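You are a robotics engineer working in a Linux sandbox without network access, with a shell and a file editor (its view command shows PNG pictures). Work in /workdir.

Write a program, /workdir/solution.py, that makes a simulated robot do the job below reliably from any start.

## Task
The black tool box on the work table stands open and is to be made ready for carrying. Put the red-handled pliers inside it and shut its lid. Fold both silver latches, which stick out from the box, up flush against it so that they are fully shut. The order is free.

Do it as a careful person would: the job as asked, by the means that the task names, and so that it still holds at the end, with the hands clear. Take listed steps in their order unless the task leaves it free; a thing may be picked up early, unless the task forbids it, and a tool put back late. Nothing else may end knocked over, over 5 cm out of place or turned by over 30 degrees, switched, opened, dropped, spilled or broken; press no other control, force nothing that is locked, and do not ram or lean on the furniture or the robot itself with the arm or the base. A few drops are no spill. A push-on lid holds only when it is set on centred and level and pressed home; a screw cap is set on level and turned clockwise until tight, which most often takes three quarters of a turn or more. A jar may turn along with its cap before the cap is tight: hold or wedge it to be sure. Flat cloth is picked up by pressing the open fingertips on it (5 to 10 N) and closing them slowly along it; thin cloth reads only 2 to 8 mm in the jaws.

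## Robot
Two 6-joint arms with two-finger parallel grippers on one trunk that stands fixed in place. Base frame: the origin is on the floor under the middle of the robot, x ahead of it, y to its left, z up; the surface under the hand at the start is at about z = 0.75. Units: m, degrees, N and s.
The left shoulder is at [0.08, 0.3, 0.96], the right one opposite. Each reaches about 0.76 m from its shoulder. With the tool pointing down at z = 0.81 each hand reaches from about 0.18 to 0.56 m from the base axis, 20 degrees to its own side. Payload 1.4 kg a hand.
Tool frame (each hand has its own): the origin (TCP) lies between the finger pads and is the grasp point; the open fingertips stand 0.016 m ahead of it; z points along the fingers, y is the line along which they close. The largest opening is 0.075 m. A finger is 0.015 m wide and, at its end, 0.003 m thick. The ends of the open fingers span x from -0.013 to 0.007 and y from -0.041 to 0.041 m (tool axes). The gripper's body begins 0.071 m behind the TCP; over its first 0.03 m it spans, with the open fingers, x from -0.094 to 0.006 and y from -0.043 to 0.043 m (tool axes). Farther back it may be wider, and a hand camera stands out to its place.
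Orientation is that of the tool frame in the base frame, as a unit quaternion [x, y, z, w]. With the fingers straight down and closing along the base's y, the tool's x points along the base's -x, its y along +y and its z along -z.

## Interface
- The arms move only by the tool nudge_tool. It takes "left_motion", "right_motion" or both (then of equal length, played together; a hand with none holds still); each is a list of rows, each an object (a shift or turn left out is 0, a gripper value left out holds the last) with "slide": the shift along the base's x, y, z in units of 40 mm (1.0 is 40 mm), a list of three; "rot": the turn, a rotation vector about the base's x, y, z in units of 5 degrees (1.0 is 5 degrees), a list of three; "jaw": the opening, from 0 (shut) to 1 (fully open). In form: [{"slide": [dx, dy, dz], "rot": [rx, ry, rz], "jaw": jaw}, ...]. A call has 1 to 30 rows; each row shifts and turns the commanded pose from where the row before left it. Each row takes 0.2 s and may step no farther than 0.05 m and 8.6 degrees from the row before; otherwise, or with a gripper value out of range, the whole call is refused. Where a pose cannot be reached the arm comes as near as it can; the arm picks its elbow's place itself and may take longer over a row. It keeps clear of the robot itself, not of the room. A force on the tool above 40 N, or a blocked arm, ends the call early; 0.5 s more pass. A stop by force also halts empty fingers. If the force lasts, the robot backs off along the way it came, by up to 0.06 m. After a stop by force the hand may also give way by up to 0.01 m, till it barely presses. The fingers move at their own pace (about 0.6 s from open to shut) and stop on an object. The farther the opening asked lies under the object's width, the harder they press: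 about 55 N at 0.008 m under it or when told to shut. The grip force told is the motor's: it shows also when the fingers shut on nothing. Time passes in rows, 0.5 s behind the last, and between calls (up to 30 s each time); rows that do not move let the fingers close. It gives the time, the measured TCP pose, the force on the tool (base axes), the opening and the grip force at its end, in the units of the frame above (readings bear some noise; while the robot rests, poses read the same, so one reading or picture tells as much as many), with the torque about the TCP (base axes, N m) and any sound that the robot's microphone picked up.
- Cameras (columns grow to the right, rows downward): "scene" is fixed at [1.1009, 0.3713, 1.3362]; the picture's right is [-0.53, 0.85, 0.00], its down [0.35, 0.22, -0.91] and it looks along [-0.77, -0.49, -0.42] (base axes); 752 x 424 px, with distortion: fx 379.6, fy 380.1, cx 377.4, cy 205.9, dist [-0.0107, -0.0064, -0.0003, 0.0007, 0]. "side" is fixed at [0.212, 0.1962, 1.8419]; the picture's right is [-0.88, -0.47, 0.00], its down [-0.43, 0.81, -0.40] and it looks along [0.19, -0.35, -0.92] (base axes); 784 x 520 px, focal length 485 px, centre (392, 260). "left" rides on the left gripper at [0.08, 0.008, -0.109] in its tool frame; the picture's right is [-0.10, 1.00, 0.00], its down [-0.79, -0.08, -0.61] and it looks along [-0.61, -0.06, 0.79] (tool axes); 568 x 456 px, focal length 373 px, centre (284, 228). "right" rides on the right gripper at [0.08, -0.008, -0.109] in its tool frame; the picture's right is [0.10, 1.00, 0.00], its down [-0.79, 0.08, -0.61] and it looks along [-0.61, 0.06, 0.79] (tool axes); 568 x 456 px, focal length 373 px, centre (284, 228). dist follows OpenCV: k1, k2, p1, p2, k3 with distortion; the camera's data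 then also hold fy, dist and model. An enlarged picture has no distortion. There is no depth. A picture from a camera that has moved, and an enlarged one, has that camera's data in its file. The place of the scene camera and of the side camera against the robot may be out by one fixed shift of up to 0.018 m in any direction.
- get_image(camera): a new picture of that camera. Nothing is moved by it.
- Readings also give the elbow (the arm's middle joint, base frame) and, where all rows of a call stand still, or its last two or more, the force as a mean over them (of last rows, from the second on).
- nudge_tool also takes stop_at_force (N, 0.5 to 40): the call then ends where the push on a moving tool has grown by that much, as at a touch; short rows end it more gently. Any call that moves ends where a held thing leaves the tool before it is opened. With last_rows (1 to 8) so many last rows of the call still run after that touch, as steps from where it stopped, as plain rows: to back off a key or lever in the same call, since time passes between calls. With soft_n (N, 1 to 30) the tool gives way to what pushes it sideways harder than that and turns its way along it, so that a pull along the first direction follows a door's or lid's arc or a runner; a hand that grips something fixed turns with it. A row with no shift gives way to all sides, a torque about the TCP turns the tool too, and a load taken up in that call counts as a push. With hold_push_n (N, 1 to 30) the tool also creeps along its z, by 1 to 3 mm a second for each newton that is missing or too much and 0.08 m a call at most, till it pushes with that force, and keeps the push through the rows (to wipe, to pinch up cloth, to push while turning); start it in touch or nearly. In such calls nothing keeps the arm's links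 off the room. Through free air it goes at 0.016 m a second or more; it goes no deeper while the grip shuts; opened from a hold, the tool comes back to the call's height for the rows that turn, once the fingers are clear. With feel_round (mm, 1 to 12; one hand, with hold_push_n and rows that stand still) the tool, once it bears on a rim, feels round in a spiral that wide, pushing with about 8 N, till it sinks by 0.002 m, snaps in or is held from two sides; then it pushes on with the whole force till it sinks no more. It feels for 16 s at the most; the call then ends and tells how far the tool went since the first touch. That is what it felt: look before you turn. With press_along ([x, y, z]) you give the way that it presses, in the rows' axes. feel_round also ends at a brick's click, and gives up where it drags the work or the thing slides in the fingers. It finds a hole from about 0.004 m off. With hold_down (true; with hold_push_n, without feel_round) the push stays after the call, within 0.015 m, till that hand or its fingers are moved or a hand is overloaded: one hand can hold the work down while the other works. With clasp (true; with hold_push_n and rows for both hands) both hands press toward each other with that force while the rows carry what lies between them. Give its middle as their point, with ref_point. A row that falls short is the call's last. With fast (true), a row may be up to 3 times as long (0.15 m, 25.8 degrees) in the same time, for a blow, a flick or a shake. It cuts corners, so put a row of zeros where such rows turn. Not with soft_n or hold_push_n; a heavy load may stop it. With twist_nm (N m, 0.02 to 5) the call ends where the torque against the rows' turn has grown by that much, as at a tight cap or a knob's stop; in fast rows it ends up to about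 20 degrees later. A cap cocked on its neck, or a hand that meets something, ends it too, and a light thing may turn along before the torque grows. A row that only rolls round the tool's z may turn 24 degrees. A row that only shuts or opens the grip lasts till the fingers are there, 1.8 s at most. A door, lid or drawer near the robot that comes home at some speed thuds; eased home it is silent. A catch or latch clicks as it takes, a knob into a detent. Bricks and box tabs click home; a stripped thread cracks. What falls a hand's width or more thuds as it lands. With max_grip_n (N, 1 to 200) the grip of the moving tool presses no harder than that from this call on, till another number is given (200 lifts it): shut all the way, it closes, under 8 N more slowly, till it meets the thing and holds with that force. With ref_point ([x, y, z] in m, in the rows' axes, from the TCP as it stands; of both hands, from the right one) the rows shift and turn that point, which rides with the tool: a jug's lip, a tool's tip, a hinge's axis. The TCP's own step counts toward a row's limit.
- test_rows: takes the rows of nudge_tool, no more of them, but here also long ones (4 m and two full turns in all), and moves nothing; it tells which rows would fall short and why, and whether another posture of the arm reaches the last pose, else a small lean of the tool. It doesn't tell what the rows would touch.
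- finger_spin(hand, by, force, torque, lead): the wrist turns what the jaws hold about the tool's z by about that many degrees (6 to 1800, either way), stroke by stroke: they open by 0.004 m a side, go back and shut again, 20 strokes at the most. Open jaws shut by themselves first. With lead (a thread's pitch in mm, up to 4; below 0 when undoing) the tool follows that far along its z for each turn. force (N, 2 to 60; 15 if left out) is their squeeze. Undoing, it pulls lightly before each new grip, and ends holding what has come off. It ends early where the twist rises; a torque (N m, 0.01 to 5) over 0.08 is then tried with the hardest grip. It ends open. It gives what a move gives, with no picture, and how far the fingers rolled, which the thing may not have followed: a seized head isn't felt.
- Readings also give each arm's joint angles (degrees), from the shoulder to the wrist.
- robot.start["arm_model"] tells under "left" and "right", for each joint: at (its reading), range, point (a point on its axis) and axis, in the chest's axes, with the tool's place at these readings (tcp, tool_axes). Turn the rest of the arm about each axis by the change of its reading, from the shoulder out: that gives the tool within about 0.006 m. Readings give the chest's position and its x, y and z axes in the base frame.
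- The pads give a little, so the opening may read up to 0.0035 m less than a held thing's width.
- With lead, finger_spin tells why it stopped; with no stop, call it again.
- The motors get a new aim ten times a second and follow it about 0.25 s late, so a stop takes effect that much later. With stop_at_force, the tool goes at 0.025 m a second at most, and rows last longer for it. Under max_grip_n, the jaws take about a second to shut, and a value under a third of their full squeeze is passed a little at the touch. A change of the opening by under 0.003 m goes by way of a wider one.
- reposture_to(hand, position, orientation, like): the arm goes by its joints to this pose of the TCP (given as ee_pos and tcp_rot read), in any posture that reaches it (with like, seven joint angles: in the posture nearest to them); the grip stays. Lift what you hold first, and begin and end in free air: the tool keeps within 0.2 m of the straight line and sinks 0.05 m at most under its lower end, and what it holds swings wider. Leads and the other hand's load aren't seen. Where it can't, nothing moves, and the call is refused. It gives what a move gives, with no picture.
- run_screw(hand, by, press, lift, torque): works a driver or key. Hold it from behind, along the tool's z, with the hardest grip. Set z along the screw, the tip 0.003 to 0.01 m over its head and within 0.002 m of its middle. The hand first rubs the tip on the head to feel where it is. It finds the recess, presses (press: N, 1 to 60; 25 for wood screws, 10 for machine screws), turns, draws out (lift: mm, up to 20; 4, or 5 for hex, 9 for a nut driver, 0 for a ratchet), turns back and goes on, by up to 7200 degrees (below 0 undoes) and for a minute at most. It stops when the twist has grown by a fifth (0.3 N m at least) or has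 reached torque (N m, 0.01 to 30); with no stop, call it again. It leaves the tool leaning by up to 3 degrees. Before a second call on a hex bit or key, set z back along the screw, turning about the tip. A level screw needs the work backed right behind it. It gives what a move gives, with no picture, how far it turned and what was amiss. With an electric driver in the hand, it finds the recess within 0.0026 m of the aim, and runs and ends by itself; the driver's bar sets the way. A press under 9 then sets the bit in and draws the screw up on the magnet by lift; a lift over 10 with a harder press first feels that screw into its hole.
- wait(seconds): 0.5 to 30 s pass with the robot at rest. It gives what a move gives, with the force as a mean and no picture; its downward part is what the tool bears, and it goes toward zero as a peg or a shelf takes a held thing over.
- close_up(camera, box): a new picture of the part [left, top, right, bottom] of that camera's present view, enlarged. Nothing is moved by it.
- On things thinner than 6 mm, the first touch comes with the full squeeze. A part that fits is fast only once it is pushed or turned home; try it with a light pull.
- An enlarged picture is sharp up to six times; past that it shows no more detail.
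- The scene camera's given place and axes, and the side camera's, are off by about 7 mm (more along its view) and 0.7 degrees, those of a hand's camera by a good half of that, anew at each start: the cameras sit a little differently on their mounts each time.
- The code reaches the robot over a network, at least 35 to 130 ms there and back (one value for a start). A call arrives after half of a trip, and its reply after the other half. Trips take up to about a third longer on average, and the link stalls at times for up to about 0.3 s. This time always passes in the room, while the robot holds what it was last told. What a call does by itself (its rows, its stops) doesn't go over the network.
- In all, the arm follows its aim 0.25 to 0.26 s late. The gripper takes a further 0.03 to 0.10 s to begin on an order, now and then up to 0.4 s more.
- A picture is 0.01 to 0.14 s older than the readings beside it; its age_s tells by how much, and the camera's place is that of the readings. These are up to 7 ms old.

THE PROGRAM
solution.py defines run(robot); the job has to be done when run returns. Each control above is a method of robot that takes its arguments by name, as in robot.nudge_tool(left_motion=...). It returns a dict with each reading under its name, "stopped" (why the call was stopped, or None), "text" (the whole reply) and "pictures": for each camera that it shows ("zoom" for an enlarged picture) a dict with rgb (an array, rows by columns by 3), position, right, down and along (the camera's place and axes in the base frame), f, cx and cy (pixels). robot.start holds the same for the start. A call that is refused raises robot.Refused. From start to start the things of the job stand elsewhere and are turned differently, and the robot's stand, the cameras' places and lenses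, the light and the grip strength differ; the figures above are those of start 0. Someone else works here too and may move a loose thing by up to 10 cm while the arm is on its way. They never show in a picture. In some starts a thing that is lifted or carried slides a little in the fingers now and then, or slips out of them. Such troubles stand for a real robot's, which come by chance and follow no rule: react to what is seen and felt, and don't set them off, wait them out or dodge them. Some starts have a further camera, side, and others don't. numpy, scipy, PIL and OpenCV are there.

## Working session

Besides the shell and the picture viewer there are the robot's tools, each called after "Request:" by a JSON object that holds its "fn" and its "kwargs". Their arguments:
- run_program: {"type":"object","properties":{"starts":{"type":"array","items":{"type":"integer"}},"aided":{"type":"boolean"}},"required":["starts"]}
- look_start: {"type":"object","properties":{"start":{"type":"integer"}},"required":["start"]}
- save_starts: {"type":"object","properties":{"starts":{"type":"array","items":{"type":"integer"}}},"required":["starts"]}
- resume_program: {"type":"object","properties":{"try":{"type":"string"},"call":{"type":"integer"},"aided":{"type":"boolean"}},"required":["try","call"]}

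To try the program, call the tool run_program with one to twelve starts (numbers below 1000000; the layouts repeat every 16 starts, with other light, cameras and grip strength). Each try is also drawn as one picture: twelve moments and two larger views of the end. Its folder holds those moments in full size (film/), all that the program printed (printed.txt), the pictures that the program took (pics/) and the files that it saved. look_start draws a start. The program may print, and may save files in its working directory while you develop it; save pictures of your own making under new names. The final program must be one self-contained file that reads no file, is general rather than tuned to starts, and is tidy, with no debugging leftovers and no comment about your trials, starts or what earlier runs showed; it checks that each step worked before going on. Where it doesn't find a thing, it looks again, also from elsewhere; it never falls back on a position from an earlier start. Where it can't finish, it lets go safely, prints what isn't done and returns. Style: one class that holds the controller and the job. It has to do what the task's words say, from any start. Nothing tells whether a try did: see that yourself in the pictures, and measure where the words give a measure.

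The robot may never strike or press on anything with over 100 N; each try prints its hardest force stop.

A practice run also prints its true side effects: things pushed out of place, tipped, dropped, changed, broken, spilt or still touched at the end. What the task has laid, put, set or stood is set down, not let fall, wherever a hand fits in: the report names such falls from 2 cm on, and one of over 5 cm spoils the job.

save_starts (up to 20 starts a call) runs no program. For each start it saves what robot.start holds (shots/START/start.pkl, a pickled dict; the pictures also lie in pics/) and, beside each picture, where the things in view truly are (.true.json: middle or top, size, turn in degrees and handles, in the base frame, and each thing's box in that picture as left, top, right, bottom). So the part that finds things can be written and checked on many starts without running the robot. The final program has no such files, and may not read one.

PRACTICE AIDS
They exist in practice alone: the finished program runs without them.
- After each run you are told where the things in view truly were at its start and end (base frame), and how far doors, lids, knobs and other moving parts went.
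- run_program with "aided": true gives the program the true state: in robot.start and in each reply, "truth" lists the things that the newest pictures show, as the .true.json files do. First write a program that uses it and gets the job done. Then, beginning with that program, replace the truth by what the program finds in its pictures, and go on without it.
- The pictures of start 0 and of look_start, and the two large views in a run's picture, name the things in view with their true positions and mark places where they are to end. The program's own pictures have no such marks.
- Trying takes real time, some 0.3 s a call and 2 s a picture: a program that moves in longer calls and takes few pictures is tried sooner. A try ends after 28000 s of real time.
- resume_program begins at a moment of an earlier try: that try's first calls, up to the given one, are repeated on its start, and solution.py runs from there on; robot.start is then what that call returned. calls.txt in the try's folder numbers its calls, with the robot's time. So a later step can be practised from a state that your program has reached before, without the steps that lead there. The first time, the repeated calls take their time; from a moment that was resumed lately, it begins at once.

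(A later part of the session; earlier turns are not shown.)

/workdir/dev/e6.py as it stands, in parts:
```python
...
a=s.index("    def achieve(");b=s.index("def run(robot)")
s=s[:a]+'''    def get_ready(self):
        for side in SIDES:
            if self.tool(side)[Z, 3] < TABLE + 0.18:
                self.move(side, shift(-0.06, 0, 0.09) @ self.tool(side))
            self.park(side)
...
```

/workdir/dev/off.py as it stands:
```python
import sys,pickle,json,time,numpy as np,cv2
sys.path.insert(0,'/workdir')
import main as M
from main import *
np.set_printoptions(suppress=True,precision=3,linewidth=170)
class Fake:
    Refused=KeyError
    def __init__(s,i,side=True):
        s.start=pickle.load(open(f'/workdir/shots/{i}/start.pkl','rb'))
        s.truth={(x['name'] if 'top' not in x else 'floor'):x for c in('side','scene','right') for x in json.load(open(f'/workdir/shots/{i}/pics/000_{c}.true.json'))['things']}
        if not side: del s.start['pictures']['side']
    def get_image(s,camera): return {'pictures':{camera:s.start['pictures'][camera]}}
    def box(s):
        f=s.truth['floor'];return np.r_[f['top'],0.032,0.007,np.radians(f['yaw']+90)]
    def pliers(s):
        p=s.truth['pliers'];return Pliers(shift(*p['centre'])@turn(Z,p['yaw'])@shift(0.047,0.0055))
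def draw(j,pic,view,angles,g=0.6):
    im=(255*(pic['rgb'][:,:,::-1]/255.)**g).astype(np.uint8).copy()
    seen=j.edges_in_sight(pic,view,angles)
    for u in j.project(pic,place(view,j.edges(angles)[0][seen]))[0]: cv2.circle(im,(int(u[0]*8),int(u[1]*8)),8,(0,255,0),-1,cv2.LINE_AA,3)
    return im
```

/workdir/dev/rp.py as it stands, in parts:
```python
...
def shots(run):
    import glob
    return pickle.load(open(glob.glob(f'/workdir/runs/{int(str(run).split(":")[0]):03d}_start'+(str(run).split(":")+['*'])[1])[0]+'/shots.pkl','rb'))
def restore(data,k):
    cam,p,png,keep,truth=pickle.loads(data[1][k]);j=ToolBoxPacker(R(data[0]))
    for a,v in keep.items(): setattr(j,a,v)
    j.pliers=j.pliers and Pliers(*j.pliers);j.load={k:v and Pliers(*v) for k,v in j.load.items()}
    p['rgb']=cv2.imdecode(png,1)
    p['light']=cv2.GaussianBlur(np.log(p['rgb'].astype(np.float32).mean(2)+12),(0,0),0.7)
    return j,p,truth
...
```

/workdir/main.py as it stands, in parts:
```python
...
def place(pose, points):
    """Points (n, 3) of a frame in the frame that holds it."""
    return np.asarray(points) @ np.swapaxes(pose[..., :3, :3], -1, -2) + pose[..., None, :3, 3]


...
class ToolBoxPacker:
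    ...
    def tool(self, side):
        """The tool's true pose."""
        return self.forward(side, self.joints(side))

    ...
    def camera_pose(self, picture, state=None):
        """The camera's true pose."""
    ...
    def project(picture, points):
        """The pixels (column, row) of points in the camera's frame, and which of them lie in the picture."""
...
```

```bash
cd /workdir && ls; ls runs 2>/dev/null | tail -20; cat dev/log.py; cat dev/sl.sh; cat mk.sh; cat dev/t_plan.py
```

```text
dev
dump.py
gm.py
main.py
mk.sh
mont.py
pics
runs
shots
solution.py
start0
v
008_start0
009_start0
010_start0
010_start2
011_start1
011_start4
011_start6
011_start7
012_start12
012_start3
012_start5
012_start8
013_start102
013_start104
013_start105
013_start106
013_start107
013_start109
014_start102
014_start105


# ---- development logging
import pickle, time, traceback
NO_SIDE = @NOSIDE@
_log = open('log.txt', 'w')
def L(*a): print(*a, file=_log, flush=True)
np.set_printoptions(suppress=True, precision=3, linewidth=200)
class Dev(ToolBoxPacker):
    shots = []; depth = 0; truth = {}
    def note(self, r):
        for x in r.get('truth', []): self.truth[x['name'] if 'top' not in x else 'floor'] = x
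    def tr(self):
        t = self.truth
        if not t: return ''
        return f"lid {t['tool box lid']['now']} L {t['left catch']['now']} R {t['right catch']['now']} box {t['tool box']['centre']} pl {t.get('pliers',{}).get('centre')} {t.get('pliers',{}).get('yaw')} tilt {t.get('pliers',{}).get('tilt')}"
    def play(self, side, rows, **o):
        aim = self.aim[side]
        try: super().play(side, rows, **o)
        finally:
            r = self.reading; self.note(r); d = to_vector(inv(shift(*aim[:3, 3])) @ self.read_pose(side) @ inv(inv(shift(*aim[:3, 3])) @ aim))
            tip = (inv(self.box) @ self.tool(side) @ inv(FINGERTIP))[:3, 3]
            extra = [l for l in r['text'].split('\n') if 'heard' in l or 'reach' in l]
            L('  ' * self.depth + f"{side[0]} t{r['time_s']} n{len(rows)} tip {tip} err {np.round(d[:3]*1000)} {np.round(np.degrees(d[3:]),1)} trim {np.round(self.trim[side]*1000)} F {r[side+'_force']} T {r[side+'_ft_torque']} w {r[side+'_grip_width']}", r['stopped'] or '', extra or '', '|', self.tr())
    def take_picture(self, camera):
        p = super().take_picture(camera)
        keep = {k: getattr(self, k) for k in ('state', 'covariance', 'angles', 'box_found', 'pliers', 'load', 'jaw', 'last_look', 'obstacles')}
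        keep['pliers'] = self.pliers and tuple(self.pliers); keep['load'] = {k: v and tuple(v) for k, v in self.load.items()}
        keep['reading'] = {k: v for k, v in self.reading.items() if k != 'pictures'}
        self.shots.append(pickle.dumps((camera, {k: v for k, v in p.items() if k not in ('rgb', 'light')}, cv2.imencode('.png', p['rgb'])[1], keep, self.truth)))
        L('  ' * self.depth + f'picture #{len(self.shots)-1} {camera}')
        return p
    def observe(self, picture, anywhere=False):
        f = super().observe(picture, anywhere)
        L('  ' * self.depth + f"observe {picture['name']} {anywhere}", f and f"q {f['fitted'].sum()/f['expected'].sum():.2f} n {f['expected'].round()} ang {f['angles'].round(1)}", 'box', self.state[0, :3], np.degrees(self.state[0, 3:]).round(1), np.degrees(self.joint_errors(picture['name'])).round(1) if picture['name'] in SIDES else '')
        return f
    def spot_pliers(self, picture, near=None, raised=0.0):
        m = super().spot_pliers(picture, near, raised)
        L('  ' * self.depth + f"spot {picture['name']} score {m.score:.2f} shown {m.shown:.2f} at {m.middle} {np.degrees(np.arctan2(m.pose[1,0],m.pose[0,0])):.1f} spread {m.spread:.0f} raised {raised:.3f}")
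        return m
    def measure_angle(self, part, pictures):
        m = super().measure_angle(part, pictures)
        L('  ' * self.depth + f"angle {PART_NAMES[part]} {m[0]} {m[1].round().astype(int).tolist()}")
        return m
    def search(self, *a, **k):
        p = super().search(*a, **k)
        L('  ' * self.depth + 'search', p and (round(float(p[0]), 2), p[1], np.degrees(self.inverse(p[1], p[2][[0, -1]])[0]).round().tolist()))
        return p
def _wrap(name):
    inner = getattr(ToolBoxPacker, name)
    def outer(self, *a, **k):
        L('  ' * self.depth + name, [x for x in a if isinstance(x, (str, int))]); self.depth += 1
        try: return inner(self, *a, **k)
        except RuntimeError as e: L('  ' * self.depth + '!!', e); raise
        finally: self.depth -= 1
    setattr(Dev, name, outer)
for _n in 'sink note_obstacle travel back_off settle touch_down find_box sight_box find_pliers inspect_pliers pick_up seize tug lift_out aim_at_box set_down let_go stow_pliers shut_lid fold_latch check_part draw_back'.split():
    if hasattr(ToolBoxPacker, _n): _wrap(_n)
def run(robot):
    if NO_SIDE: robot.start['pictures'].pop('side', None)
    j = Dev(robot); j.note(robot.start)
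    try: j.run()
    except Exception: L(traceback.format_exc()); print(traceback.format_exc()[-600:])
    pickle.dump(({k: v for k, v in robot.start.items()}, j.shots), open('shots.pkl', 'wb'))
    print('t', j.reading['time_s'], 'cpu', round(time.process_time()))
#!/bin/bash
# short log
sed -e 's/lid 105.0 L 100.0 R 100.0//' -e 's/trim \[0. 0. 0.\] //' -e 's/  */ /g' -e 's/\[ /[/g' -e 's/0\.\([0-9][0-9][0-9]\)/.\1/g' /workdir/runs/$1/log.txt | grep -v -e '^ *search' -e '^ *travel' -e '^ *picture' | cut -c1-${2:-210}
#!/bin/bash
# mk.sh [True|False|expr]  -> dev solution
cd /workdir; (cat main.py; sed "s/@NOSIDE@/${1:-False}/" dev/log.py) > solution.py; python -m pyflakes main.py 2>/dev/null; python -c "import ast;ast.parse(open('solution.py').read())"
from off import *
def setup(i):
    r=Fake(i);j=ToolBoxPacker(r);j.state[0]=r.box();j.box_found=True
    j.reading=dict(j.reading)
    for s in SIDES:
        p=j.rest_pose(s);j.reading[s+'_ee_pos']=p[:3,3];j.reading[s+'_tcp_rot']=Rotation.from_matrix(p[:3,:3]).as_quat()
    return r,j
def desc(j,side,path,T=None):
    q,room=j.inverse(side,path);T=np.eye(4) if T is None else inv(T)
    f=lambda P:f"{np.round((T@P@inv(FINGERTIP))[:3,3],3)} z{np.round((T@P)[:3,2],2)}"
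    return f"{side} room {room.min():.0f} {f(path[1])} -> {f(path[-3])}"
def gap(j,side,path,jaw,touch,load=None): return 'gap %.3f'%j.clearance(side,j.inverse(side,path)[0],jaw,j.solids(),touch,load).min()
if __name__=='__main__':
  for i in map(int,sys.argv[2:]):
    r,j=setup(i);print('start',i,r.box()[[0,1,5]])
    if 'p' in sys.argv[1]:
        t=time.time();j.pliers=r.pliers();P=j.pliers.pose
        pl=j.plan_grasp(['right']);ease=j.ease
        print('  ease',np.array(ease['right']),f'{time.time()-t:.1f}s',P[:2,3],np.degrees(np.arctan2(P[1,0],P[0,0])).round())
        try:
            m,side,path,_=pl;print('  grasp',round(m,2),desc(j,side,path[[0,0,-1,-1,-1]],P),gap(j,side,path,OPEN,('table',)))
            load=Pliers(inv(path[-1])@P)
            p=j.plan_setting_down(side,load);print('  place',round(p[0],2),desc(j,side,p[2][[0,0,-1,-1,-1]],j.box),np.degrees(j.inverse(side,p[2][-1])[0]).round(),'fall',round(load.moved(inv(j.box)@p[2][-1]).middle[2]-0.009,3),gap(j,side,p[2],HELD+.012,('table','floor'),load))
        except (RuntimeError,TypeError) as e: print('  ',e)
    if 'l' in sys.argv[1]:
        for a in(105,68,58,50):
            t=time.time();p=j.plan_lowering(a);print('  lower',a,p and (round(p[0],2),desc(j,p[1],p[2],j.box)),f'{time.time()-t:.1f}s')
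        p=j.plan_drawing(105);print('  draw',p and (round(p[0],2),desc(j,p[1],p[2],j.box)))
    if 'c' in sys.argv[1]:
        j.angles[LID]=0
        for part in(3,2):
            try: s,p=j.plan_folding(part);print('  latch',part,desc(j,s,p[[0,1,1,1]],j.box))
            except RuntimeError as e: print('  ',e)
```

```bash
cd /workdir && dev/sl.sh 014_start102 250 | awk '/shut_lid/{f=1} f' | head -60; echo ======; dev/sl.sh 012_start12 250 | awk '/shut_lid/{f=1} f' | head -60; ls runs/014_start102 runs/014_start102/film; cat runs/014_start102/calls.txt | tail -80
```

```text
shut_lid []
 aim_at_box ['left']
 sight_box ['left']
 l t133.6 n12 tip [-.061 .053 .212] err [1. -1. -3.] [0.8 0.4 -0. ] F [5.5, -1.2, 1.0] T [0.05, 0.01, 0.04] w .075 | box [0.59, .137, 0.82] pl [.641, 0.09, .766] -81.0 tilt 1
 observe left False q 0.82 n [969. 883. 0. 88.] ang [0. 105. 100. 100.] box [.604 .137 .761] [2.3 -0.4 0.3] [-0.2 -1.3 1.1 -3.1 0.7 -1.5]
 l t137.0 n9 tip [.122 .196 .283] err [-4. -3. -0.] [0. 0.9 -0.2] F [-12.9, -0.2, -2.9] T [0.03, 0.01, -0.05] w .038 | box [0.59, .137, 0.82] pl [.641, 0.09, .766] -81.0 tilt 1
 settle ['left']
 l t137.7 n1 tip [.127 .198 .287] err [-2. -3. 3.] [0. 0. -0.2] trim [3. 2. 0.] F [-10.6, -0.1, -2.2] T [0.03, -0.01, -0.03] w .038 | box [0.59, .137, 0.82] pl [.641, 0.09, .766] -81.0 tilt 1
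 l t138.5 n1 tip [.127 .198 .288] err [-1. -3. 7.] [0.1 -0.2 -0.2] trim [2. 3. -2.] F [3.1, -0.1, 2.3] T [0.05, 0.1, -0.01] w .038 | box [0.59, .137, 0.82] pl [.641, 0.09, .766] -81.0 tilt 1
 l t139.3 n1 tip [.127 .198 .284] err [-1. -3. 7.] [0. -0.1 -0.2] trim [1. 3. -6.] F [1.4, -0.3, 1.1] T [0.01, 0.08, 0.0] w .038 | box [0.59, .137, 0.82] pl [.641, 0.09, .766] -81.0 tilt 1
 l t140.8 n5 tip [.176 .199 .273] err [0. -3. 10.] [0.1 -0.6 -0.2] trim [1. 3. -6.] F [-11.3, -0.3, -1.3] T [0.02, -0.01, -0.07] w .038 | box [0.59, .137, 0.82] pl [.641, 0.09, .766] -81.0 tilt 1
 l t144.2 n4 tip [.176 .197 .268] err [0. -5. 5.] [0.1 -0.5 -0.1] trim [1. 3. -6.] F [-5.9, -1.4, -0.6] T [0.06, -0.06, 0.14] w .004 | box [0.59, .137, 0.82] pl [.641, 0.09, .766] -80.0 tilt 1
 l t148.7 n20 tip [.047 .201 .264] err [6. -1. 15.] [-0.6 -3.1 0.5] trim [1. 3. -6.] F [6.1, -0.7, -0.5] T [-0.15, -0.41, -0.09] w .004 | lid 62.1 L 100.0 R 100.0 box [.588, .139, .819] pl [0.64, .091, .767] -80.0 tilt 1
 l t150.3 n4 tip [.044 0.2 0.25 ] err [2. -1. 2.] [-0.7 -0.7 0.2] trim [1. 3. -6.] F [3.4, -0.2, -1.2] T [-0.08, -0.14, 0.06] w .038 | lid 57.4 L 100.0 R 100.0 box [.589, .138, 0.82] pl [0.64, .091, .766] -80.0 tilt 1
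 l t151.9 n5 tip [-0.01 .198 .224] err [-2. -2. -20.] [-0.5 3.6 0.2] trim [1. 3. -6.] F [4.8, 0.7, -3.9] T [0.01, 0.02, 0.02] w .038 | lid 43.0 L 100.0 R 100.0 box [.589, .138, 0.82] pl [0.64, .091, .766] -80.0 tilt 1
 find_box []
 angle lid 42.5 [48, 16, -52, -77, -111, -141, -161, -173, -168, -115, -82, -64, -30, 3, 47, 100, 298, 369, 254, 74, -55, -92, -62, -68, -115, -125, -105, -81, -81, -34, -81, -103, -90, -98, -142, -124, -94, -191, -215, -226, -243, -256, -246]
 observe scene False q 0.84 n [827. 928. 18. 0.] ang [0. 42.8 94.4 100. ] box [.602 .139 .761] [2.3 -0.4 0.6] 
 check_part ['left', 1]
 back_off ['left']
 l t155.1 n5 tip [-.048 .195 .203] err [-2. -2. -20.] [-0.2 3.6 0.1] F [4.4, -0.7, -3.9] T [0.05, 0.0, 0.02] w .038 | lid 31.9 L 100.0 R 100.0 box [.589, .138, 0.82] pl [0.64, .091, .766] -80.0 tilt 1
 sight_box ['left']
 l t161.2 n26 tip [-.297 -.073 .308] err [0. -0. -6.] [0.4 0.6 -0.3] F [-0.3, 3.2, -4.6] T [-0.05, -0.02, -0.1] w .038 ['heard: thud'] | lid -0.0 L 100.0 R 100.0 box [.551, .042, .813] pl [.617, .019, .762] -56.0 tilt 1
 observe left False None box [.602 .139 .761] [2.3 -0.4 0.6] [-0.2 -1.4 1.1 -3.1 0.6 -1.5]
 find_box []
 observe scene False None box [.602 .139 .761] [2.3 -0.4 0.6] 
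 observe scene True None box [.602 .139 .761] [2.3 -0.4 0.6] 
 observe scene True None box [.602 .139 .761] [2.3 -0.4 0.6] 
 observe scene True q 0.64 n [1085. 1224. 0. 0.] ang [0. 0. 100. 100.] box [.884 -.027 .756] [2.4 0.9 80.7] 
 l t170.7 n9 tip [-0.13 .382 .268] err [-5. 2. -1.] [0.5 0.4 0.5] F [-8.0, 6.2, -3.7] T [0.01, 0.08, 0.04] w .038 | lid -0.0 L 100.0 R 100.0 box [.551, .042, .813] pl [.617, .019, .762] -56.0 tilt 1
 observe left False None box [.884 -.027 .756] [2.4 0.9 80.7] [-0.1 -1.3 1.5 -2.3 0.8 -1.6]
 find_box []
 observe scene False q 0.66 n [1060. 1231. 0. 0.] ang [0. 0. 100. 100.] box [.881 -.024 .754] [2.7 1.2 81. ] 
 l t175.7 n9 tip [-.145 .515 .301] err [3. -3. -6.] [0.4 0.5 -0.3] F [3.6, -5.4, 2.5] T [-0.07, 0.08, -0.06] w .038 | lid -0.0 L 100.0 R 100.0 box [.551, .042, .813] pl [.617, .019, .762] -56.0 tilt 1
 observe left False None box [.881 -.024 .754] [2.7 1.2 81. ] [-0. -1.2 1.5 -2.1 0.7 -1.4]
 find_box []
 observe scene False q 0.67 n [1079. 1231. 0. 0.] ang [0. 0. 100. 100.] box [0.88 -.023 .753] [2.8 1.3 81.2] 
 l t181.4 n12 tip [.128 .411 .214] err [1. -2. -2.] [0.1 0.2 0.1] F [1.2, -0.3, 0.7] T [0.01, 0.1, 0.04] w .038 | lid -0.0 L 100.0 R 100.0 box [.551, .042, .813] pl [.617, .019, .762] -56.0 tilt 1
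 observe left False None box [0.88 -.023 .753] [2.8 1.3 81.2] [0.1 -1.2 1.5 -2. 0.6 -1.3]
 find_box []
 observe scene False q 0.70 n [1088. 1226. 0. 0.] ang [0. 0. 100. 100.] box [.881 -.024 .753] [2.8 1.4 81.6] 
 !! the left hand's camera does not find the box
 !! the left hand's camera does not find the box
 !! the left hand's camera does not find the box
draw_back []
 back_off ['left']
 l t186.7 n12 tip [.385 .665 0.22 ] err [5. -1. 0.] [0.4 -0. 0.2] F [4.9, 2.4, 3.4] T [0.0, 0.02, 0.08] w .038 | lid -0.0 L 100.0 R 100.0 box [.551, .042, .813] pl [.617, .019, .762] -56.0 tilt 1
 back_off ['right']
find_box []
 angle lid 0.0 [461, 459, 452, 395, 310, 237, 285, 343, 388, 437, 387, 307, 209, 131, 55, 12, 1, 6, 30, 68, 111, 136, 157, 83, 87, 88, 91, 64, 95, 143, 212, 270, 282, 255, 212, 183, 151, 109, 55, 7, -10, -10, -30]
 observe scene False q 0.69 n [1085. 1223. 0. 0.] ang [0. 0. 100. 100.] box [.882 -.026 .752] [2.8 1.4 82. ] 
shut_lid []
fold_latch [3]
 !! no hand can get at the right latch
draw_back []
 back_off ['left']
 back_off ['right']
find_box []
 angle lid 2.5 [440, 446, 439, 399, 319, 243, 283, 339, 383, 439, 385, 312, 236, 140, 83, 47, 34, 36, 56, 92, 125, 144, 156, 87, 85, 87, 90, 60, 86, 141, 209, 269, 284, 270, 224, 191, 160, 121, 63, 3, -11, -5, -28]
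 observe scene False q 0.69 n [1124. 1225. 0. 0.] ang [0. 4.5 100. 100. ] box [.881 -.027 .753] [2.9 1.3 81.4] 
======
shut_lid []
 aim_at_box ['left']
 sight_box ['left']
 l t121.9 n16 tip [.033 .014 .226] err [-3. -2. 3.] [0.5 -0.1 -0.3] F [4.2, -1.4, 2.4] w .0749 | box [0.59, .137, 0.82] pl [.628, 0.11, .767] 102.0 tilt 3
 observe left False q 0.80 n [424. 992. 0. 0.] ang [0. 105. 100. 100.] box [.597 .145 .761] [1.7 -0.3 0.3] [0.3 1.5 0.1 -2.8 -0.7 0.5]
 l t125.7 n10 tip [.123 .194 .293] err [-4. -5. 5.] [0.2 -0.1 -0.7] F [-1.4, -1.5, 0.3] w .038 | box [0.59, .137, 0.82] pl [.628, 0.11, .767] 102.0 tilt 3
 settle ['left']
 l t126.5 n1 tip [.127 .199 .284] err [-4. -3. 1.] [0.2 0.3 -0.3] trim [3. 4. -4.] F [1.3, -0.6, 0.0] w .038 | box [0.59, .137, 0.82] pl [.628, 0.11, .767] 102.0 tilt 3
 l t127.3 n1 tip [.129 .199 .289] err [-2. -2. 3.] [0.2 -0.3 -0.3] trim [4. 3. -2.] F [-6.0, -1.3, -1.4] w .038 | box [0.59, .137, 0.82] pl [.628, 0.11, .767] 102.0 tilt 3
 l t128.0 n1 tip [.129 .199 0.29 ] err [-1. -1. 4.] [0.2 -0.4 -0.3] trim [2. 2. -3.] F [1.8, 0.0, 2.0] w .038 | box [0.59, .137, 0.82] pl [.628, 0.11, .767] 102.0 tilt 3
 l t128.8 n1 tip [.128 .199 .283] err [-1. -1. -0.] [0.2 0.2 -0.3] trim [1. 2. -4.] F [3.7, 0.4, 0.6] w .038 | box [0.59, .137, 0.82] pl [.628, 0.11, .767] 102.0 tilt 3
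 l t130.4 n5 tip [.176 0.2 .273] err [-1. -1. 6.] [0.3 -0.9 -0.4] trim [1. 2. -4.] F [-13.8, -0.7, -3.7] w .038 | box [0.59, .137, 0.82] pl [.628, 0.11, .767] 102.0 tilt 3
 l t132.0 n4 tip [.176 .199 .274] err [-1. -1. 7.] [1.1 -0.7 0. ] trim [1. 2. -4.] F [-1.5, -1.5, -0.2] w .0038 | box [0.59, .138, 0.82] pl [.628, 0.11, .767] 102.0 tilt 3
 l t135.5 n15 tip [0.06 .203 .286] err [4. 3. 19.] [0.3 -3.5 1.5] trim [1. 2. -4.] F [8.4, 0.0, -0.9] w .0038 | lid 72.4 L 100.0 R 100.0 box [.586, .139, .819] pl [.625, .112, .768] 103.0 tilt 2
 l t137.1 n4 tip [.059 0.2 .271] err [2. 0. 5.] [0.4 -0.9 0.7] trim [1. 2. -4.] F [3.5, -0.7, -1.2] w .038 | box [.588, .138, 0.82] pl [.626, .111, .767] 103.0 tilt 3
 l t138.7 n5 tip [.008 .198 .252] err [1. -2. -4.] [0.4 1.2 0.1] trim [1. 2. -4.] F [5.8, -0.2, -3.2] w .038 | box [.588, .138, 0.82] pl [.626, .111, .767] 103.0 tilt 3
 back_off ['left']
 l t140.1 n4 tip [-.019 .198 .281] err [2. -1. 0.] [-0. -0.2 0.2] F [4.3, 0.6, -2.3] w .038 | box [.588, .138, 0.82] pl [.626, .111, .767] 103.0 tilt 3
 find_box []
 angle lid 105.0 [278, 141, 45, -40, -110, -154, -172, -188, -200, -187, -161, -101, -62, 5, -62, -105, -68, -71, 30, 101, -92, -38, 104, 57, 36, -1, -114, 34, 115, 214, 18, 48, 157, 338, 391, 466, 522, 463, 490, 748, 1053, 1378, 1482]
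 observe side False q 0.93 n [1812. 1908. 74. 81.] ang [0. 105. 98.5 97.4] box [.595 .146 .761] [1.7 -0.3 0.8] 
 observe scene False q 0.90 n [370. 905. 39. 2.] ang [0. 105. 94.4 100. ] box [.594 .145 .761] [1.7 -0.3 0.8] 
 check_part ['left', 1]
 sight_box ['left']
 l t150.2 n27 tip [-.217 .056 0.29 ] err [-0. -1. -6.] [-0. 0.6 -0. ] F [3.1, 0.5, -0.8] w .038 | box [.588, .138, 0.82] pl [.626, .111, .767] 103.0 tilt 3
 observe left False q 0.90 n [1518. 1287. 0. 158.] ang [0. 105. 100. 100.] box [.596 .142 .761] [1.6 -0.5 0.9] [1.2 1.5 -0. -2.1 -0.2 0.4]
 angle lid 105.0 [466, 120, 17, 23, 39, -115, -195, -289, -305, -262, -83, 118, 161, 170, 7, -72, -61, -25, 70, 293, 141, 4, 249, 252, 281, 356, 199, 292, 457, 597, 401, 458, 578, 800, 912, 960, 1099, 1145, 1186, 1406, 1748, 2110, 2353]
shut_lid []
 aim_at_box ['left']
 sight_box ['left']
 l t159.9 n12 tip [-.053 .115 .169] err [-3. -2. 1.] [0.6 -0.3 -0.2] F [-9.1, -2.0, -1.6] w .038 | box [.588, .138, 0.82] pl [.626, .111, .767] 103.0 tilt 3
 observe left False q 0.91 n [1192. 1033. 0. 0.] ang [0. 105. 100. 100.] box [0.59 .141 .761] [1.4 -0.5 1.1] [0.3 0.6 -0.2 -0.6 -0.2 -0.9]
 l t163.3 n9 tip [.122 .194 .289] err [-5. -5. 2.] [0.1 0.3 -0.8] F [-7.6, -0.5, -2.1] w .038 | box [.588, .138, 0.82] pl [.626, .111, .767] 103.0 tilt 3
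 settle ['left']
 l t164.1 n1 tip [.127 .198 .289] err [-4. -5. 3.] [0.2 0.1 -0.4] trim [4. 4. -1.] F [-7.3, -1.4, -2.4] w .038 | box [.588, .138, 0.82] pl [.626, .111, .767] 103.0 tilt 3
 l t165.7 n5 tip [.178 0.2 .277] err [-2. -3. 7.] [0.2 -0.8 -0.5] trim [4. 4. -1.] F [-14.7, -0.4, -4.2] w .038 | box [.588, .138, 0.82] pl [.626, .111, .767] 103.0 tilt 3
 l t167.3 n4 tip [.179 .198 .277] err [-1. -4. 7.] [0.2 -0.7 -0.1] trim [4. 4. -1.] F [-2.2, -2.2, -1.0] w .0038 | box [.587, .138, 0.82] pl [.625, .111, .767] 103.0 tilt 3
 l t171.8 n20 tip [.062 .203 .286] err [2. 0. 16.] [-0.6 -3.3 1. ] trim [4. 4. -1.] F [6.6, 0.9, -1.3] w .0038 | lid 71.0 L 100.0 R 100.0 box [.581, .139, .819] pl [.621, .112, .768] 104.0 tilt 2
 l t173.4 n4 tip [.062 .201 .276] err [2. -1. 7.] [-0.3 -1.3 0.4] trim [4. 4. -1.] F [4.4, -0.6, 0.1] w .038 | lid 71.0 L 100.0 R 100.0 box [.581, .139, .819] pl [.621, .112, .768] 104.0 tilt 2
 l t175.0 n5 tip [0.01 .199 .254] err [1. -3. -5.] [-0.3 1. 0.1] trim [4. 4. -1.] F [5.0, -0.8, -2.1] w .038 | lid 71.0 L 100.0 R 100.0 box [.581, .139, .819] pl [.621, .112, .768] 104.0 tilt 2
 back_off ['left']
 l t176.3 n4 tip [-.017 .198 .282] err [1. -2. -1.] [-0.1 -0.3 0.1] F [4.4, 0.0, -2.0] w .038 | lid 71.0 L 100.0 R 100.0 box [.581, .139, .819] pl [.621, .112, .768] 104.0 tilt 2
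 find_box []
 angle lid 67.5 [-15, -75, -137, -194, -235, -270, -292, -308, -325, -309, -245, -161, -119, -95, -154, -144, -62, -67, 62, 127, -45, 250, 331, 187, 266, 229, 368, 941, 750, 468, 197, -35, -38, 215, 217, 109, 65, -72, -191, -210, -200, -148, -151]
 observe side False q 0.84 n [1808. 1086. 73. 81.] ang [0. 71.4 100. 98.6] box [.584 .142 .762] [1.2 -0.7 2.3] 
 observe scene False q 0.94 n [391. 824. 39. 2.] ang [0. 71. 96.4 99.5] box [.584 .141 .763] [1.2 -0.8 2.2] 
 check_part ['left', 1]
 sight_box ['left']
 l t186.8 n27 tip [-.181 .169 .252] err [-1. -1. -6.] [0.4 0.3 0.2] F [-1.0, -2.4, -3.8] w .038 | lid 71.0 L 100.0 R 100.0 box [.581, .139, .819] pl [.621, .112, .768] 104.0 tilt 2
 observe left False q 0.93 n [1872. 910. 48. 153.] ang [0. 71.4 99.8 99.5] box [.585 .138 .759] [0.8 -1. 2.2] [-0.4 1.3 -0. -1.3 -0.4 -2. ]
 angle lid 72.5 [431, 130, 0, 43, -51, -262, -278, -325, -442, -393, -121, -109, -19, 20, -98, -240, -173, -73, -9, 218, 253, 133, 419, 439, 334, 485, 521, 778, 1460, 1583, 1026, 702, 466, 370, 633, 565, 384, 340, 225, 108, 92, 129, 125]
shut_lid []
 aim_at_box ['right']
 l t196.7 n12 tip [-.282 .332 .236] err [-1. -3. -0.] [-0.2 -0.5 -0.7] F [-3.6, -2.3, -4.2] w .038 | lid 71.0 L 100.0 R 100.0 box [.581, .139, .819] pl [.621, .112, .768] 104.0 tilt 2
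 sight_box ['right']
 r t202.4 n24 tip [.075 -.247 .257] err [-0. -0. 4.] [0.3 0.1 -0.6] F [-11.6, 0.9, 1.4] w .0684 | lid 71.0 L 100.0 R 100.0 box [.581, .139, .819] pl [.621, .112, .768] 104.0 tilt 2
 observe right False q 0.76 n [0. 941. 0. 0.] ang [0. 73.7 100. 100. ] box [.585 .154 .759] [0.6 -1. -0.1] [-0. -0.6 2.2 0.2 0.2 -0.9]
 r t204.6 n3 tip [.074 -.227 .295] err [1. -1. -5.] [-0.1 -0.1 0.1] F [10.2, 0.6, -0.4] w .0749 | lid 71.0 L 100.0 R 100.0 box [.581, .139, .819] pl [.621, .112, .768] 104.0 tilt 2
 settle ['right']
 r t205.3 n1 tip [.074 -.226 .295] err [2. -2. -9.] [-0.1 0.4 0.2] trim [-1. 1. 4.] F [6.5, -0.7, -1.1] w .0749 | lid 71.0 L 100.0 R 100.0 box [.581, .139, .819] pl [.621, .112, .768] 104.0 tilt 2
runs/014_start102:
calls.txt
film
film.png
log.txt
pics
printed.txt
shots.pkl
solution.py

runs/014_start102/film:
00_0s.png
01_78s.png
02_141s.png
03_194s.png
04_255s.png
05_309s.png
06_335s.png
07_376s.png
08_426s.png
09_459s.png
10_488s.png
11_523s.png
136 318.3 s nudge_tool
137 318.3 s get_image
138 319.6 s get_image
139 322.4 s nudge_tool
140 322.5 s get_image
141 323.7 s get_image
142 329.5 s nudge_tool
143 329.5 s get_image
144 330.6 s get_image
145 334.2 s nudge_tool
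146 334.3 s get_image
147 335.4 s get_image
148 340.8 s nudge_tool
149 340.9 s get_image
150 350.9 s nudge_tool
151 353.7 s nudge_tool
152 353.7 s get_image
153 354.9 s get_image
154 357.8 s nudge_tool
155 357.9 s get_image
156 359.1 s get_image
157 365.0 s nudge_tool
158 365.1 s get_image
159 366.4 s get_image
160 369.9 s nudge_tool
161 370.0 s get_image
162 371.2 s get_image
163 376.3 s nudge_tool
164 376.3 s get_image
165 386.8 s nudge_tool
166 389.2 s nudge_tool
167 389.2 s get_image
168 390.5 s get_image
169 393.5 s nudge_tool
170 393.6 s get_image
171 394.9 s get_image
172 400.2 s nudge_tool
173 400.2 s get_image
174 401.5 s get_image
175 404.6 s nudge_tool
176 404.6 s get_image
177 405.9 s get_image
178 411.6 s nudge_tool
179 411.6 s get_image
180 422.1 s nudge_tool
181 425.1 s nudge_tool
182 425.2 s get_image
183 426.4 s get_image
184 429.3 s nudge_tool
185 429.4 s get_image
186 430.6 s get_image
187 435.9 s nudge_tool
188 435.9 s get_image
189 437.2 s get_image
190 442.5 s nudge_tool
191 442.6 s get_image
192 443.8 s get_image
193 448.9 s nudge_tool
194 449.0 s get_image
195 457.6 s nudge_tool
196 457.6 s get_image
197 459.0 s get_image
198 462.6 s nudge_tool
199 462.6 s get_image
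200 470.5 s nudge_tool
201 472.3 s nudge_tool
202 472.3 s get_image
203 483.9 s nudge_tool
204 486.8 s nudge_tool
205 486.9 s get_image
206 488.2 s get_image
207 491.2 s nudge_tool
208 491.2 s get_image
209 492.5 s get_image
210 503.4 s nudge_tool
211 503.5 s get_image
212 510.8 s nudge_tool
213 517.9 s nudge_tool
214 517.9 s get_image
215 523.2 s nudge_tool
```

```bash
cd /workdir && awk '$2>130 && $2<165' runs/014_start102/calls.txt; grep -n 'picture #' runs/014_start102/log.txt | head -30; cat dev/rp.py; ls runs/014_start102/pics | head -40
```

```text
57 133.6 s nudge_tool
58 133.6 s get_image
59 137.0 s nudge_tool
60 137.7 s nudge_tool
61 138.5 s nudge_tool
62 139.3 s nudge_tool
63 140.8 s nudge_tool
64 144.2 s nudge_tool
65 148.7 s nudge_tool
66 150.3 s nudge_tool
67 151.9 s nudge_tool
68 151.9 s get_image
69 155.1 s nudge_tool
70 161.2 s nudge_tool
71 161.3 s get_image
72 162.5 s get_image
8:  picture #0 scene
12:    picture #1 scene
17:      picture #2 right
30:      picture #3 right
35:      picture #4 right
49:      picture #5 right
67:      picture #6 right
76:      picture #7 scene
82:    picture #8 right
85:      picture #9 scene
109:      picture #10 left
119:      picture #11 left
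133:    picture #12 scene
142:      picture #13 left
145:        picture #14 scene
152:      picture #15 left
155:        picture #16 scene
159:      picture #17 left
162:        picture #18 scene
166:      picture #19 left
169:        picture #20 scene
180:  picture #21 scene
191:  picture #22 scene
201:  picture #23 scene
211:  picture #24 scene
221:  picture #25 scene
231:  picture #26 scene
241:  picture #27 scene
251:  picture #28 scene
261:  picture #29 scene
import sys,pickle,time,numpy as np,cv2
sys.path.insert(0,'/workdir')
from main import *
from off import draw
class R:
    Refused=KeyError
    def __init__(s,start): s.start=start
def shots(run):
    import glob
    return pickle.load(open(glob.glob(f'/workdir/runs/{int(str(run).split(":")[0]):03d}_start'+(str(run).split(":")+['*'])[1])[0]+'/shots.pkl','rb'))
def restore(data,k):
    cam,p,png,keep,truth=pickle.loads(data[1][k]);j=ToolBoxPacker(R(data[0]))
    for a,v in keep.items(): setattr(j,a,v)
    j.pliers=j.pliers and Pliers(*j.pliers);j.load={k:v and Pliers(*v) for k,v in j.load.items()}
    p['rgb']=cv2.imdecode(png,1)
    p['light']=cv2.GaussianBlur(np.log(p['rgb'].astype(np.float32).mean(2)+12),(0,0),0.7)
    return j,p,truth
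def montage(ims,cols,out):
    H=max(i.shape[0] for i in ims);W=max(i.shape[1] for i in ims);o=[]
    for i in ims:
        c=np.zeros((H,W,3),np.uint8);c[:i.shape[0],:i.shape[1]]=i;o.append(c)
    while len(o)%cols:o.append(o[0]*0)
    cv2.imwrite(out,np.vstack([np.hstack(o[k:k+cols]) for k in range(0,len(o),cols)]),[cv2.IMWRITE_JPEG_QUALITY,88])
if __name__=='__main__':
    d=shots(sys.argv[1]);ims=[]
    for k in map(int,sys.argv[3:]):
        j,p,t=restore(d,k)
        im=draw(j,p,inv(j.camera_pose(p))@j.box,j.angles) if j.box_found else p['rgb'][:,:,::-1].copy()
        if 'b' in sys.argv[2]:
            P=np.array([(0.17,y,z) for y in np.arange(-.44,.44,.01) for z in(0.8,0.87)])
            u,ok=j.project(p,place(inv(j.camera_pose(p)),P))
            for a in u[ok]: cv2.circle(im,(int(a[0]),int(a[1])),1,(255,0,255),-1)
        cv2.putText(im,f"#{k} {p['name']}",(4,16),0,0.5,(0,255,255),1);ims.append(im)
    montage(ims,int(sys.argv[2][0]),'/workdir/v/a.jpg')
000_left.json
000_left.png
000_right.json
000_right.png
000_scene.json
000_scene.png
000_side.json
000_side.png
006_scene.json
006_scene.png
007_scene.json
007_scene.png
010_right.json
010_right.png
013_right.json
013_right.png
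016_right.json
016_right.png
026_right.json
026_right.png
042_right.json
042_right.png
046_scene.json
046_scene.png
050_right.json
050_right.png
051_scene.json
051_scene.png
070_left.json
070_left.png
073_left.json
073_left.png
085_scene.json
085_scene.png
089_left.json
089_left.png
090_scene.json
090_scene.png
092_left.json
092_left.png
```

```bash
cd /workdir/dev && python - <<'E'
from rp import *
d=shots('14:102')
j,p,t=restore(d,12)
im=p['rgb'][:,:,::-1].copy()
c=j.project(p,place(inv(j.camera_pose(p)),[j.tool('left')[:3,3]]))[0][0]
print(c, im.shape)
x0,y0=int(max(c[0]-130,0)),int(max(c[1]-110,0))
cr=cv2.resize(im[y0:y0+220,x0:x0+260],None,fx=4,fy=4,interpolation=cv2.INTER_CUBIC)
cr=np.uint8(255*(cr/255.)**0.6)
cv2.imwrite('/workdir/v/a.jpg',cr)
T=inv(j.box)@j.tool('left');print(T)
E
```

```text
[350.025 271.16 ] (424, 752, 3)
[[-0.009 -0.     1.    -0.026]
 [-0.009  1.     0.     0.198]
 [-1.    -0.009 -0.009  0.221]
 [ 0.     0.     0.     1.   ]]
```

View /workdir/v/a.jpg

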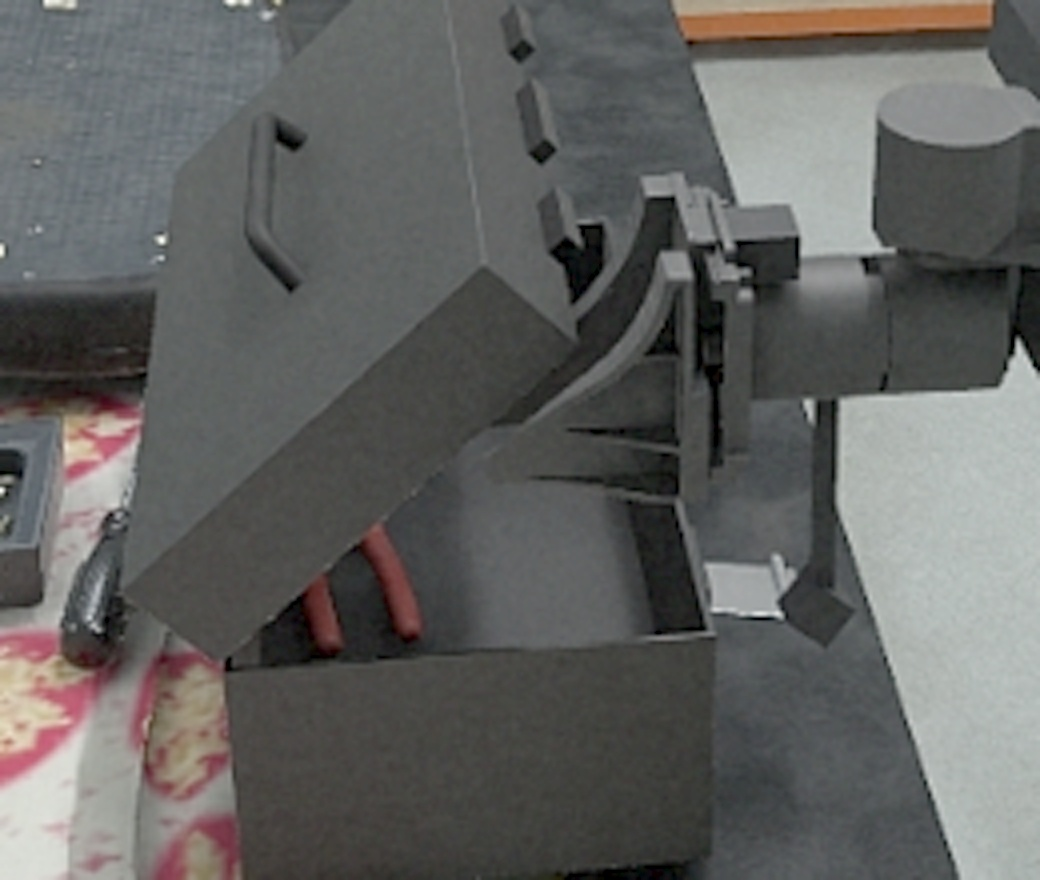

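```bash
cd /workdir && for r in runs/*; do if [ -f $r/log.txt ]; then echo "$r: $(grep -o 't[0-9.]* n[0-9]*\|| lid [-0-9.]*' $r/log.txt | grep lid | awk '{print $3}' | uniq -c | awk '{printf "%s(%s) ", $2,$1}')"; else echo "$r: $(grep -o 'lid [-0-9.]\+' $r/printed.txt | awk '{print $2}' | uniq -c | awk '{printf "%s(%s) ", $2,$1}' | cut -c1-400)"; fi; done
```

```text
runs/002_start1: 
runs/003_start1: 
runs/004_start1: 
runs/007_start1: 105.0(275) 
runs/008_start0: 105.0(6) 
runs/009_start0: 105.0(30) 
runs/010_start0: 105.0(33) 39.2(1) 3.7(1) -0.0(29) 
runs/010_start2: 105.0(44) 39.4(1) 2.6(1) -0.0(27) 
runs/011_start1: 105.0(70) 38.4(1) 1.7(1) -0.0(26) 
runs/011_start4: 105.0(51) 38.0(1) 2.0(1) -0.0(28) 
runs/011_start6: 105.0(63) 73.9(1) 105.0(11) 70.2(11) 71.2(1) 23.6(1) 2.5(1) -0.0(34) 
runs/011_start7: 105.0(56) 70.5(11) 23.1(1) 1.6(1) -0.0(29) 
runs/012_start12: 105.0(47) 72.4(1) 105.0(9) 71.0(12) 71.7(1) 24.8(1) 3.2(1) -0.0(36) 
runs/012_start3: 105.0(42) 56.0(1) 2.2(1) -0.0(32) 
runs/012_start5: 105.0(49) 37.5(1) 1.7(1) -0.0(28) 
runs/012_start8: 105.0(212) 
runs/013_start102: 105.0(57) 71.3(1) 105.0(11) 68.5(1) 61.5(1) 47.9(1) -0.0(28) 
runs/013_start104: 105.0(41) 37.2(1) 1.7(1) -0.0(26) 
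runs/013_start105: 105.0(169) 
runs/013_start106: 105.0(57) 51.2(1) 0.8(1) -0.0(30) 
runs/013_start107: 105.0(46) 50.9(1) 1.5(1) -0.0(28) 
runs/013_start109: 105.0(42) 38.4(1) 2.0(1) -0.0(30) 
runs/014_start102: 105.0(52) 62.1(1) 57.4(1) 43.0(1) 31.9(1) -0.0(56) 
runs/014_start105: 105.0(130) 36.6(1) 1.3(1) -0.0(28) 
```

```bash
cd /workdir && ls dev; cat dev/off.py dev/ed.py; grep -h 'observe .* True' runs/*/log.txt | awk '{print $2,$4,$5}' | sort | uniq -c | head -60
```

```text
base.py
cal1.py
cam1.pkl
dims.pkl
e10.py
e11.py
e12.py
e13.py
e2.py
e3.py
e4.py
e5.py
e6.py
e7.py
e8.py
e9.py
ed.py
fitdims.py
fits7.pkl
grip.py
handfit.py
kin.py
log.py
main_v12.py
off.py
rp.py
sl.sh
t.py
t1.py
t10.py
t11.py
t2.py
t3.py
t4.py
t5.py
t6.py
t7.py
t8.py
t9.py
t_box.py
t_pl.py
t_plan.py
import sys,pickle,json,time,numpy as np,cv2
sys.path.insert(0,'/workdir')
import main as M
from main import *
np.set_printoptions(suppress=True,precision=3,linewidth=170)
class Fake:
    Refused=KeyError
    def __init__(s,i,side=True):
        s.start=pickle.load(open(f'/workdir/shots/{i}/start.pkl','rb'))
        s.truth={(x['name'] if 'top' not in x else 'floor'):x for c in('side','scene','right') for x in json.load(open(f'/workdir/shots/{i}/pics/000_{c}.true.json'))['things']}
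        if not side: del s.start['pictures']['side']
    def get_image(s,camera): return {'pictures':{camera:s.start['pictures'][camera]}}
    def box(s):
        f=s.truth['floor'];return np.r_[f['top'],0.032,0.007,np.radians(f['yaw']+90)]
    def pliers(s):
        p=s.truth['pliers'];return Pliers(shift(*p['centre'])@turn(Z,p['yaw'])@shift(0.047,0.0055))
def draw(j,pic,view,angles,g=0.6):
    im=(255*(pic['rgb'][:,:,::-1]/255.)**g).astype(np.uint8).copy()
    seen=j.edges_in_sight(pic,view,angles)
    for u in j.project(pic,place(view,j.edges(angles)[0][seen]))[0]: cv2.circle(im,(int(u[0]*8),int(u[1]*8)),8,(0,255,0),-1,cv2.LINE_AA,3)
    return im
import re
def method(s,name,new):
    """replace method `name` (with decorators) by text new"""
    m=re.search(r'(    @\w+\n)*    def '+name+r'\(.*?(?=\n    @|\n    def |\n    # ---|\n\ndef )',s,re.S)
    assert m,name
    return s[:m.start()]+(new.strip('\n')+'\n' if new else '')+s[m.end()+(0 if new else 1):]
def rep(s,a,b):
    assert s.count(a)==1,(s.count(a),a)
    return s.replace(a,b)
def load(): return open('/workdir/main.py').read()
def save(s): open('/workdir/main.py','w').write(s)
      3 left None box
      1 left q 0.83
      7 scene None box
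      1 scene q 0.60
      1 scene q 0.64
      1 scene q 0.80
      1 scene q 0.82
      2 scene q 0.83
      1 scene q 0.84
      4 scene q 0.85
      1 scene q 0.87
      1 scene q 0.89
      1 scene q 0.91
      1 side q 0.82
      1 side q 0.85
      1 side q 0.86
      1 side q 0.87
      4 side q 0.88
      1 side q 0.91
      1 side q 0.92
```

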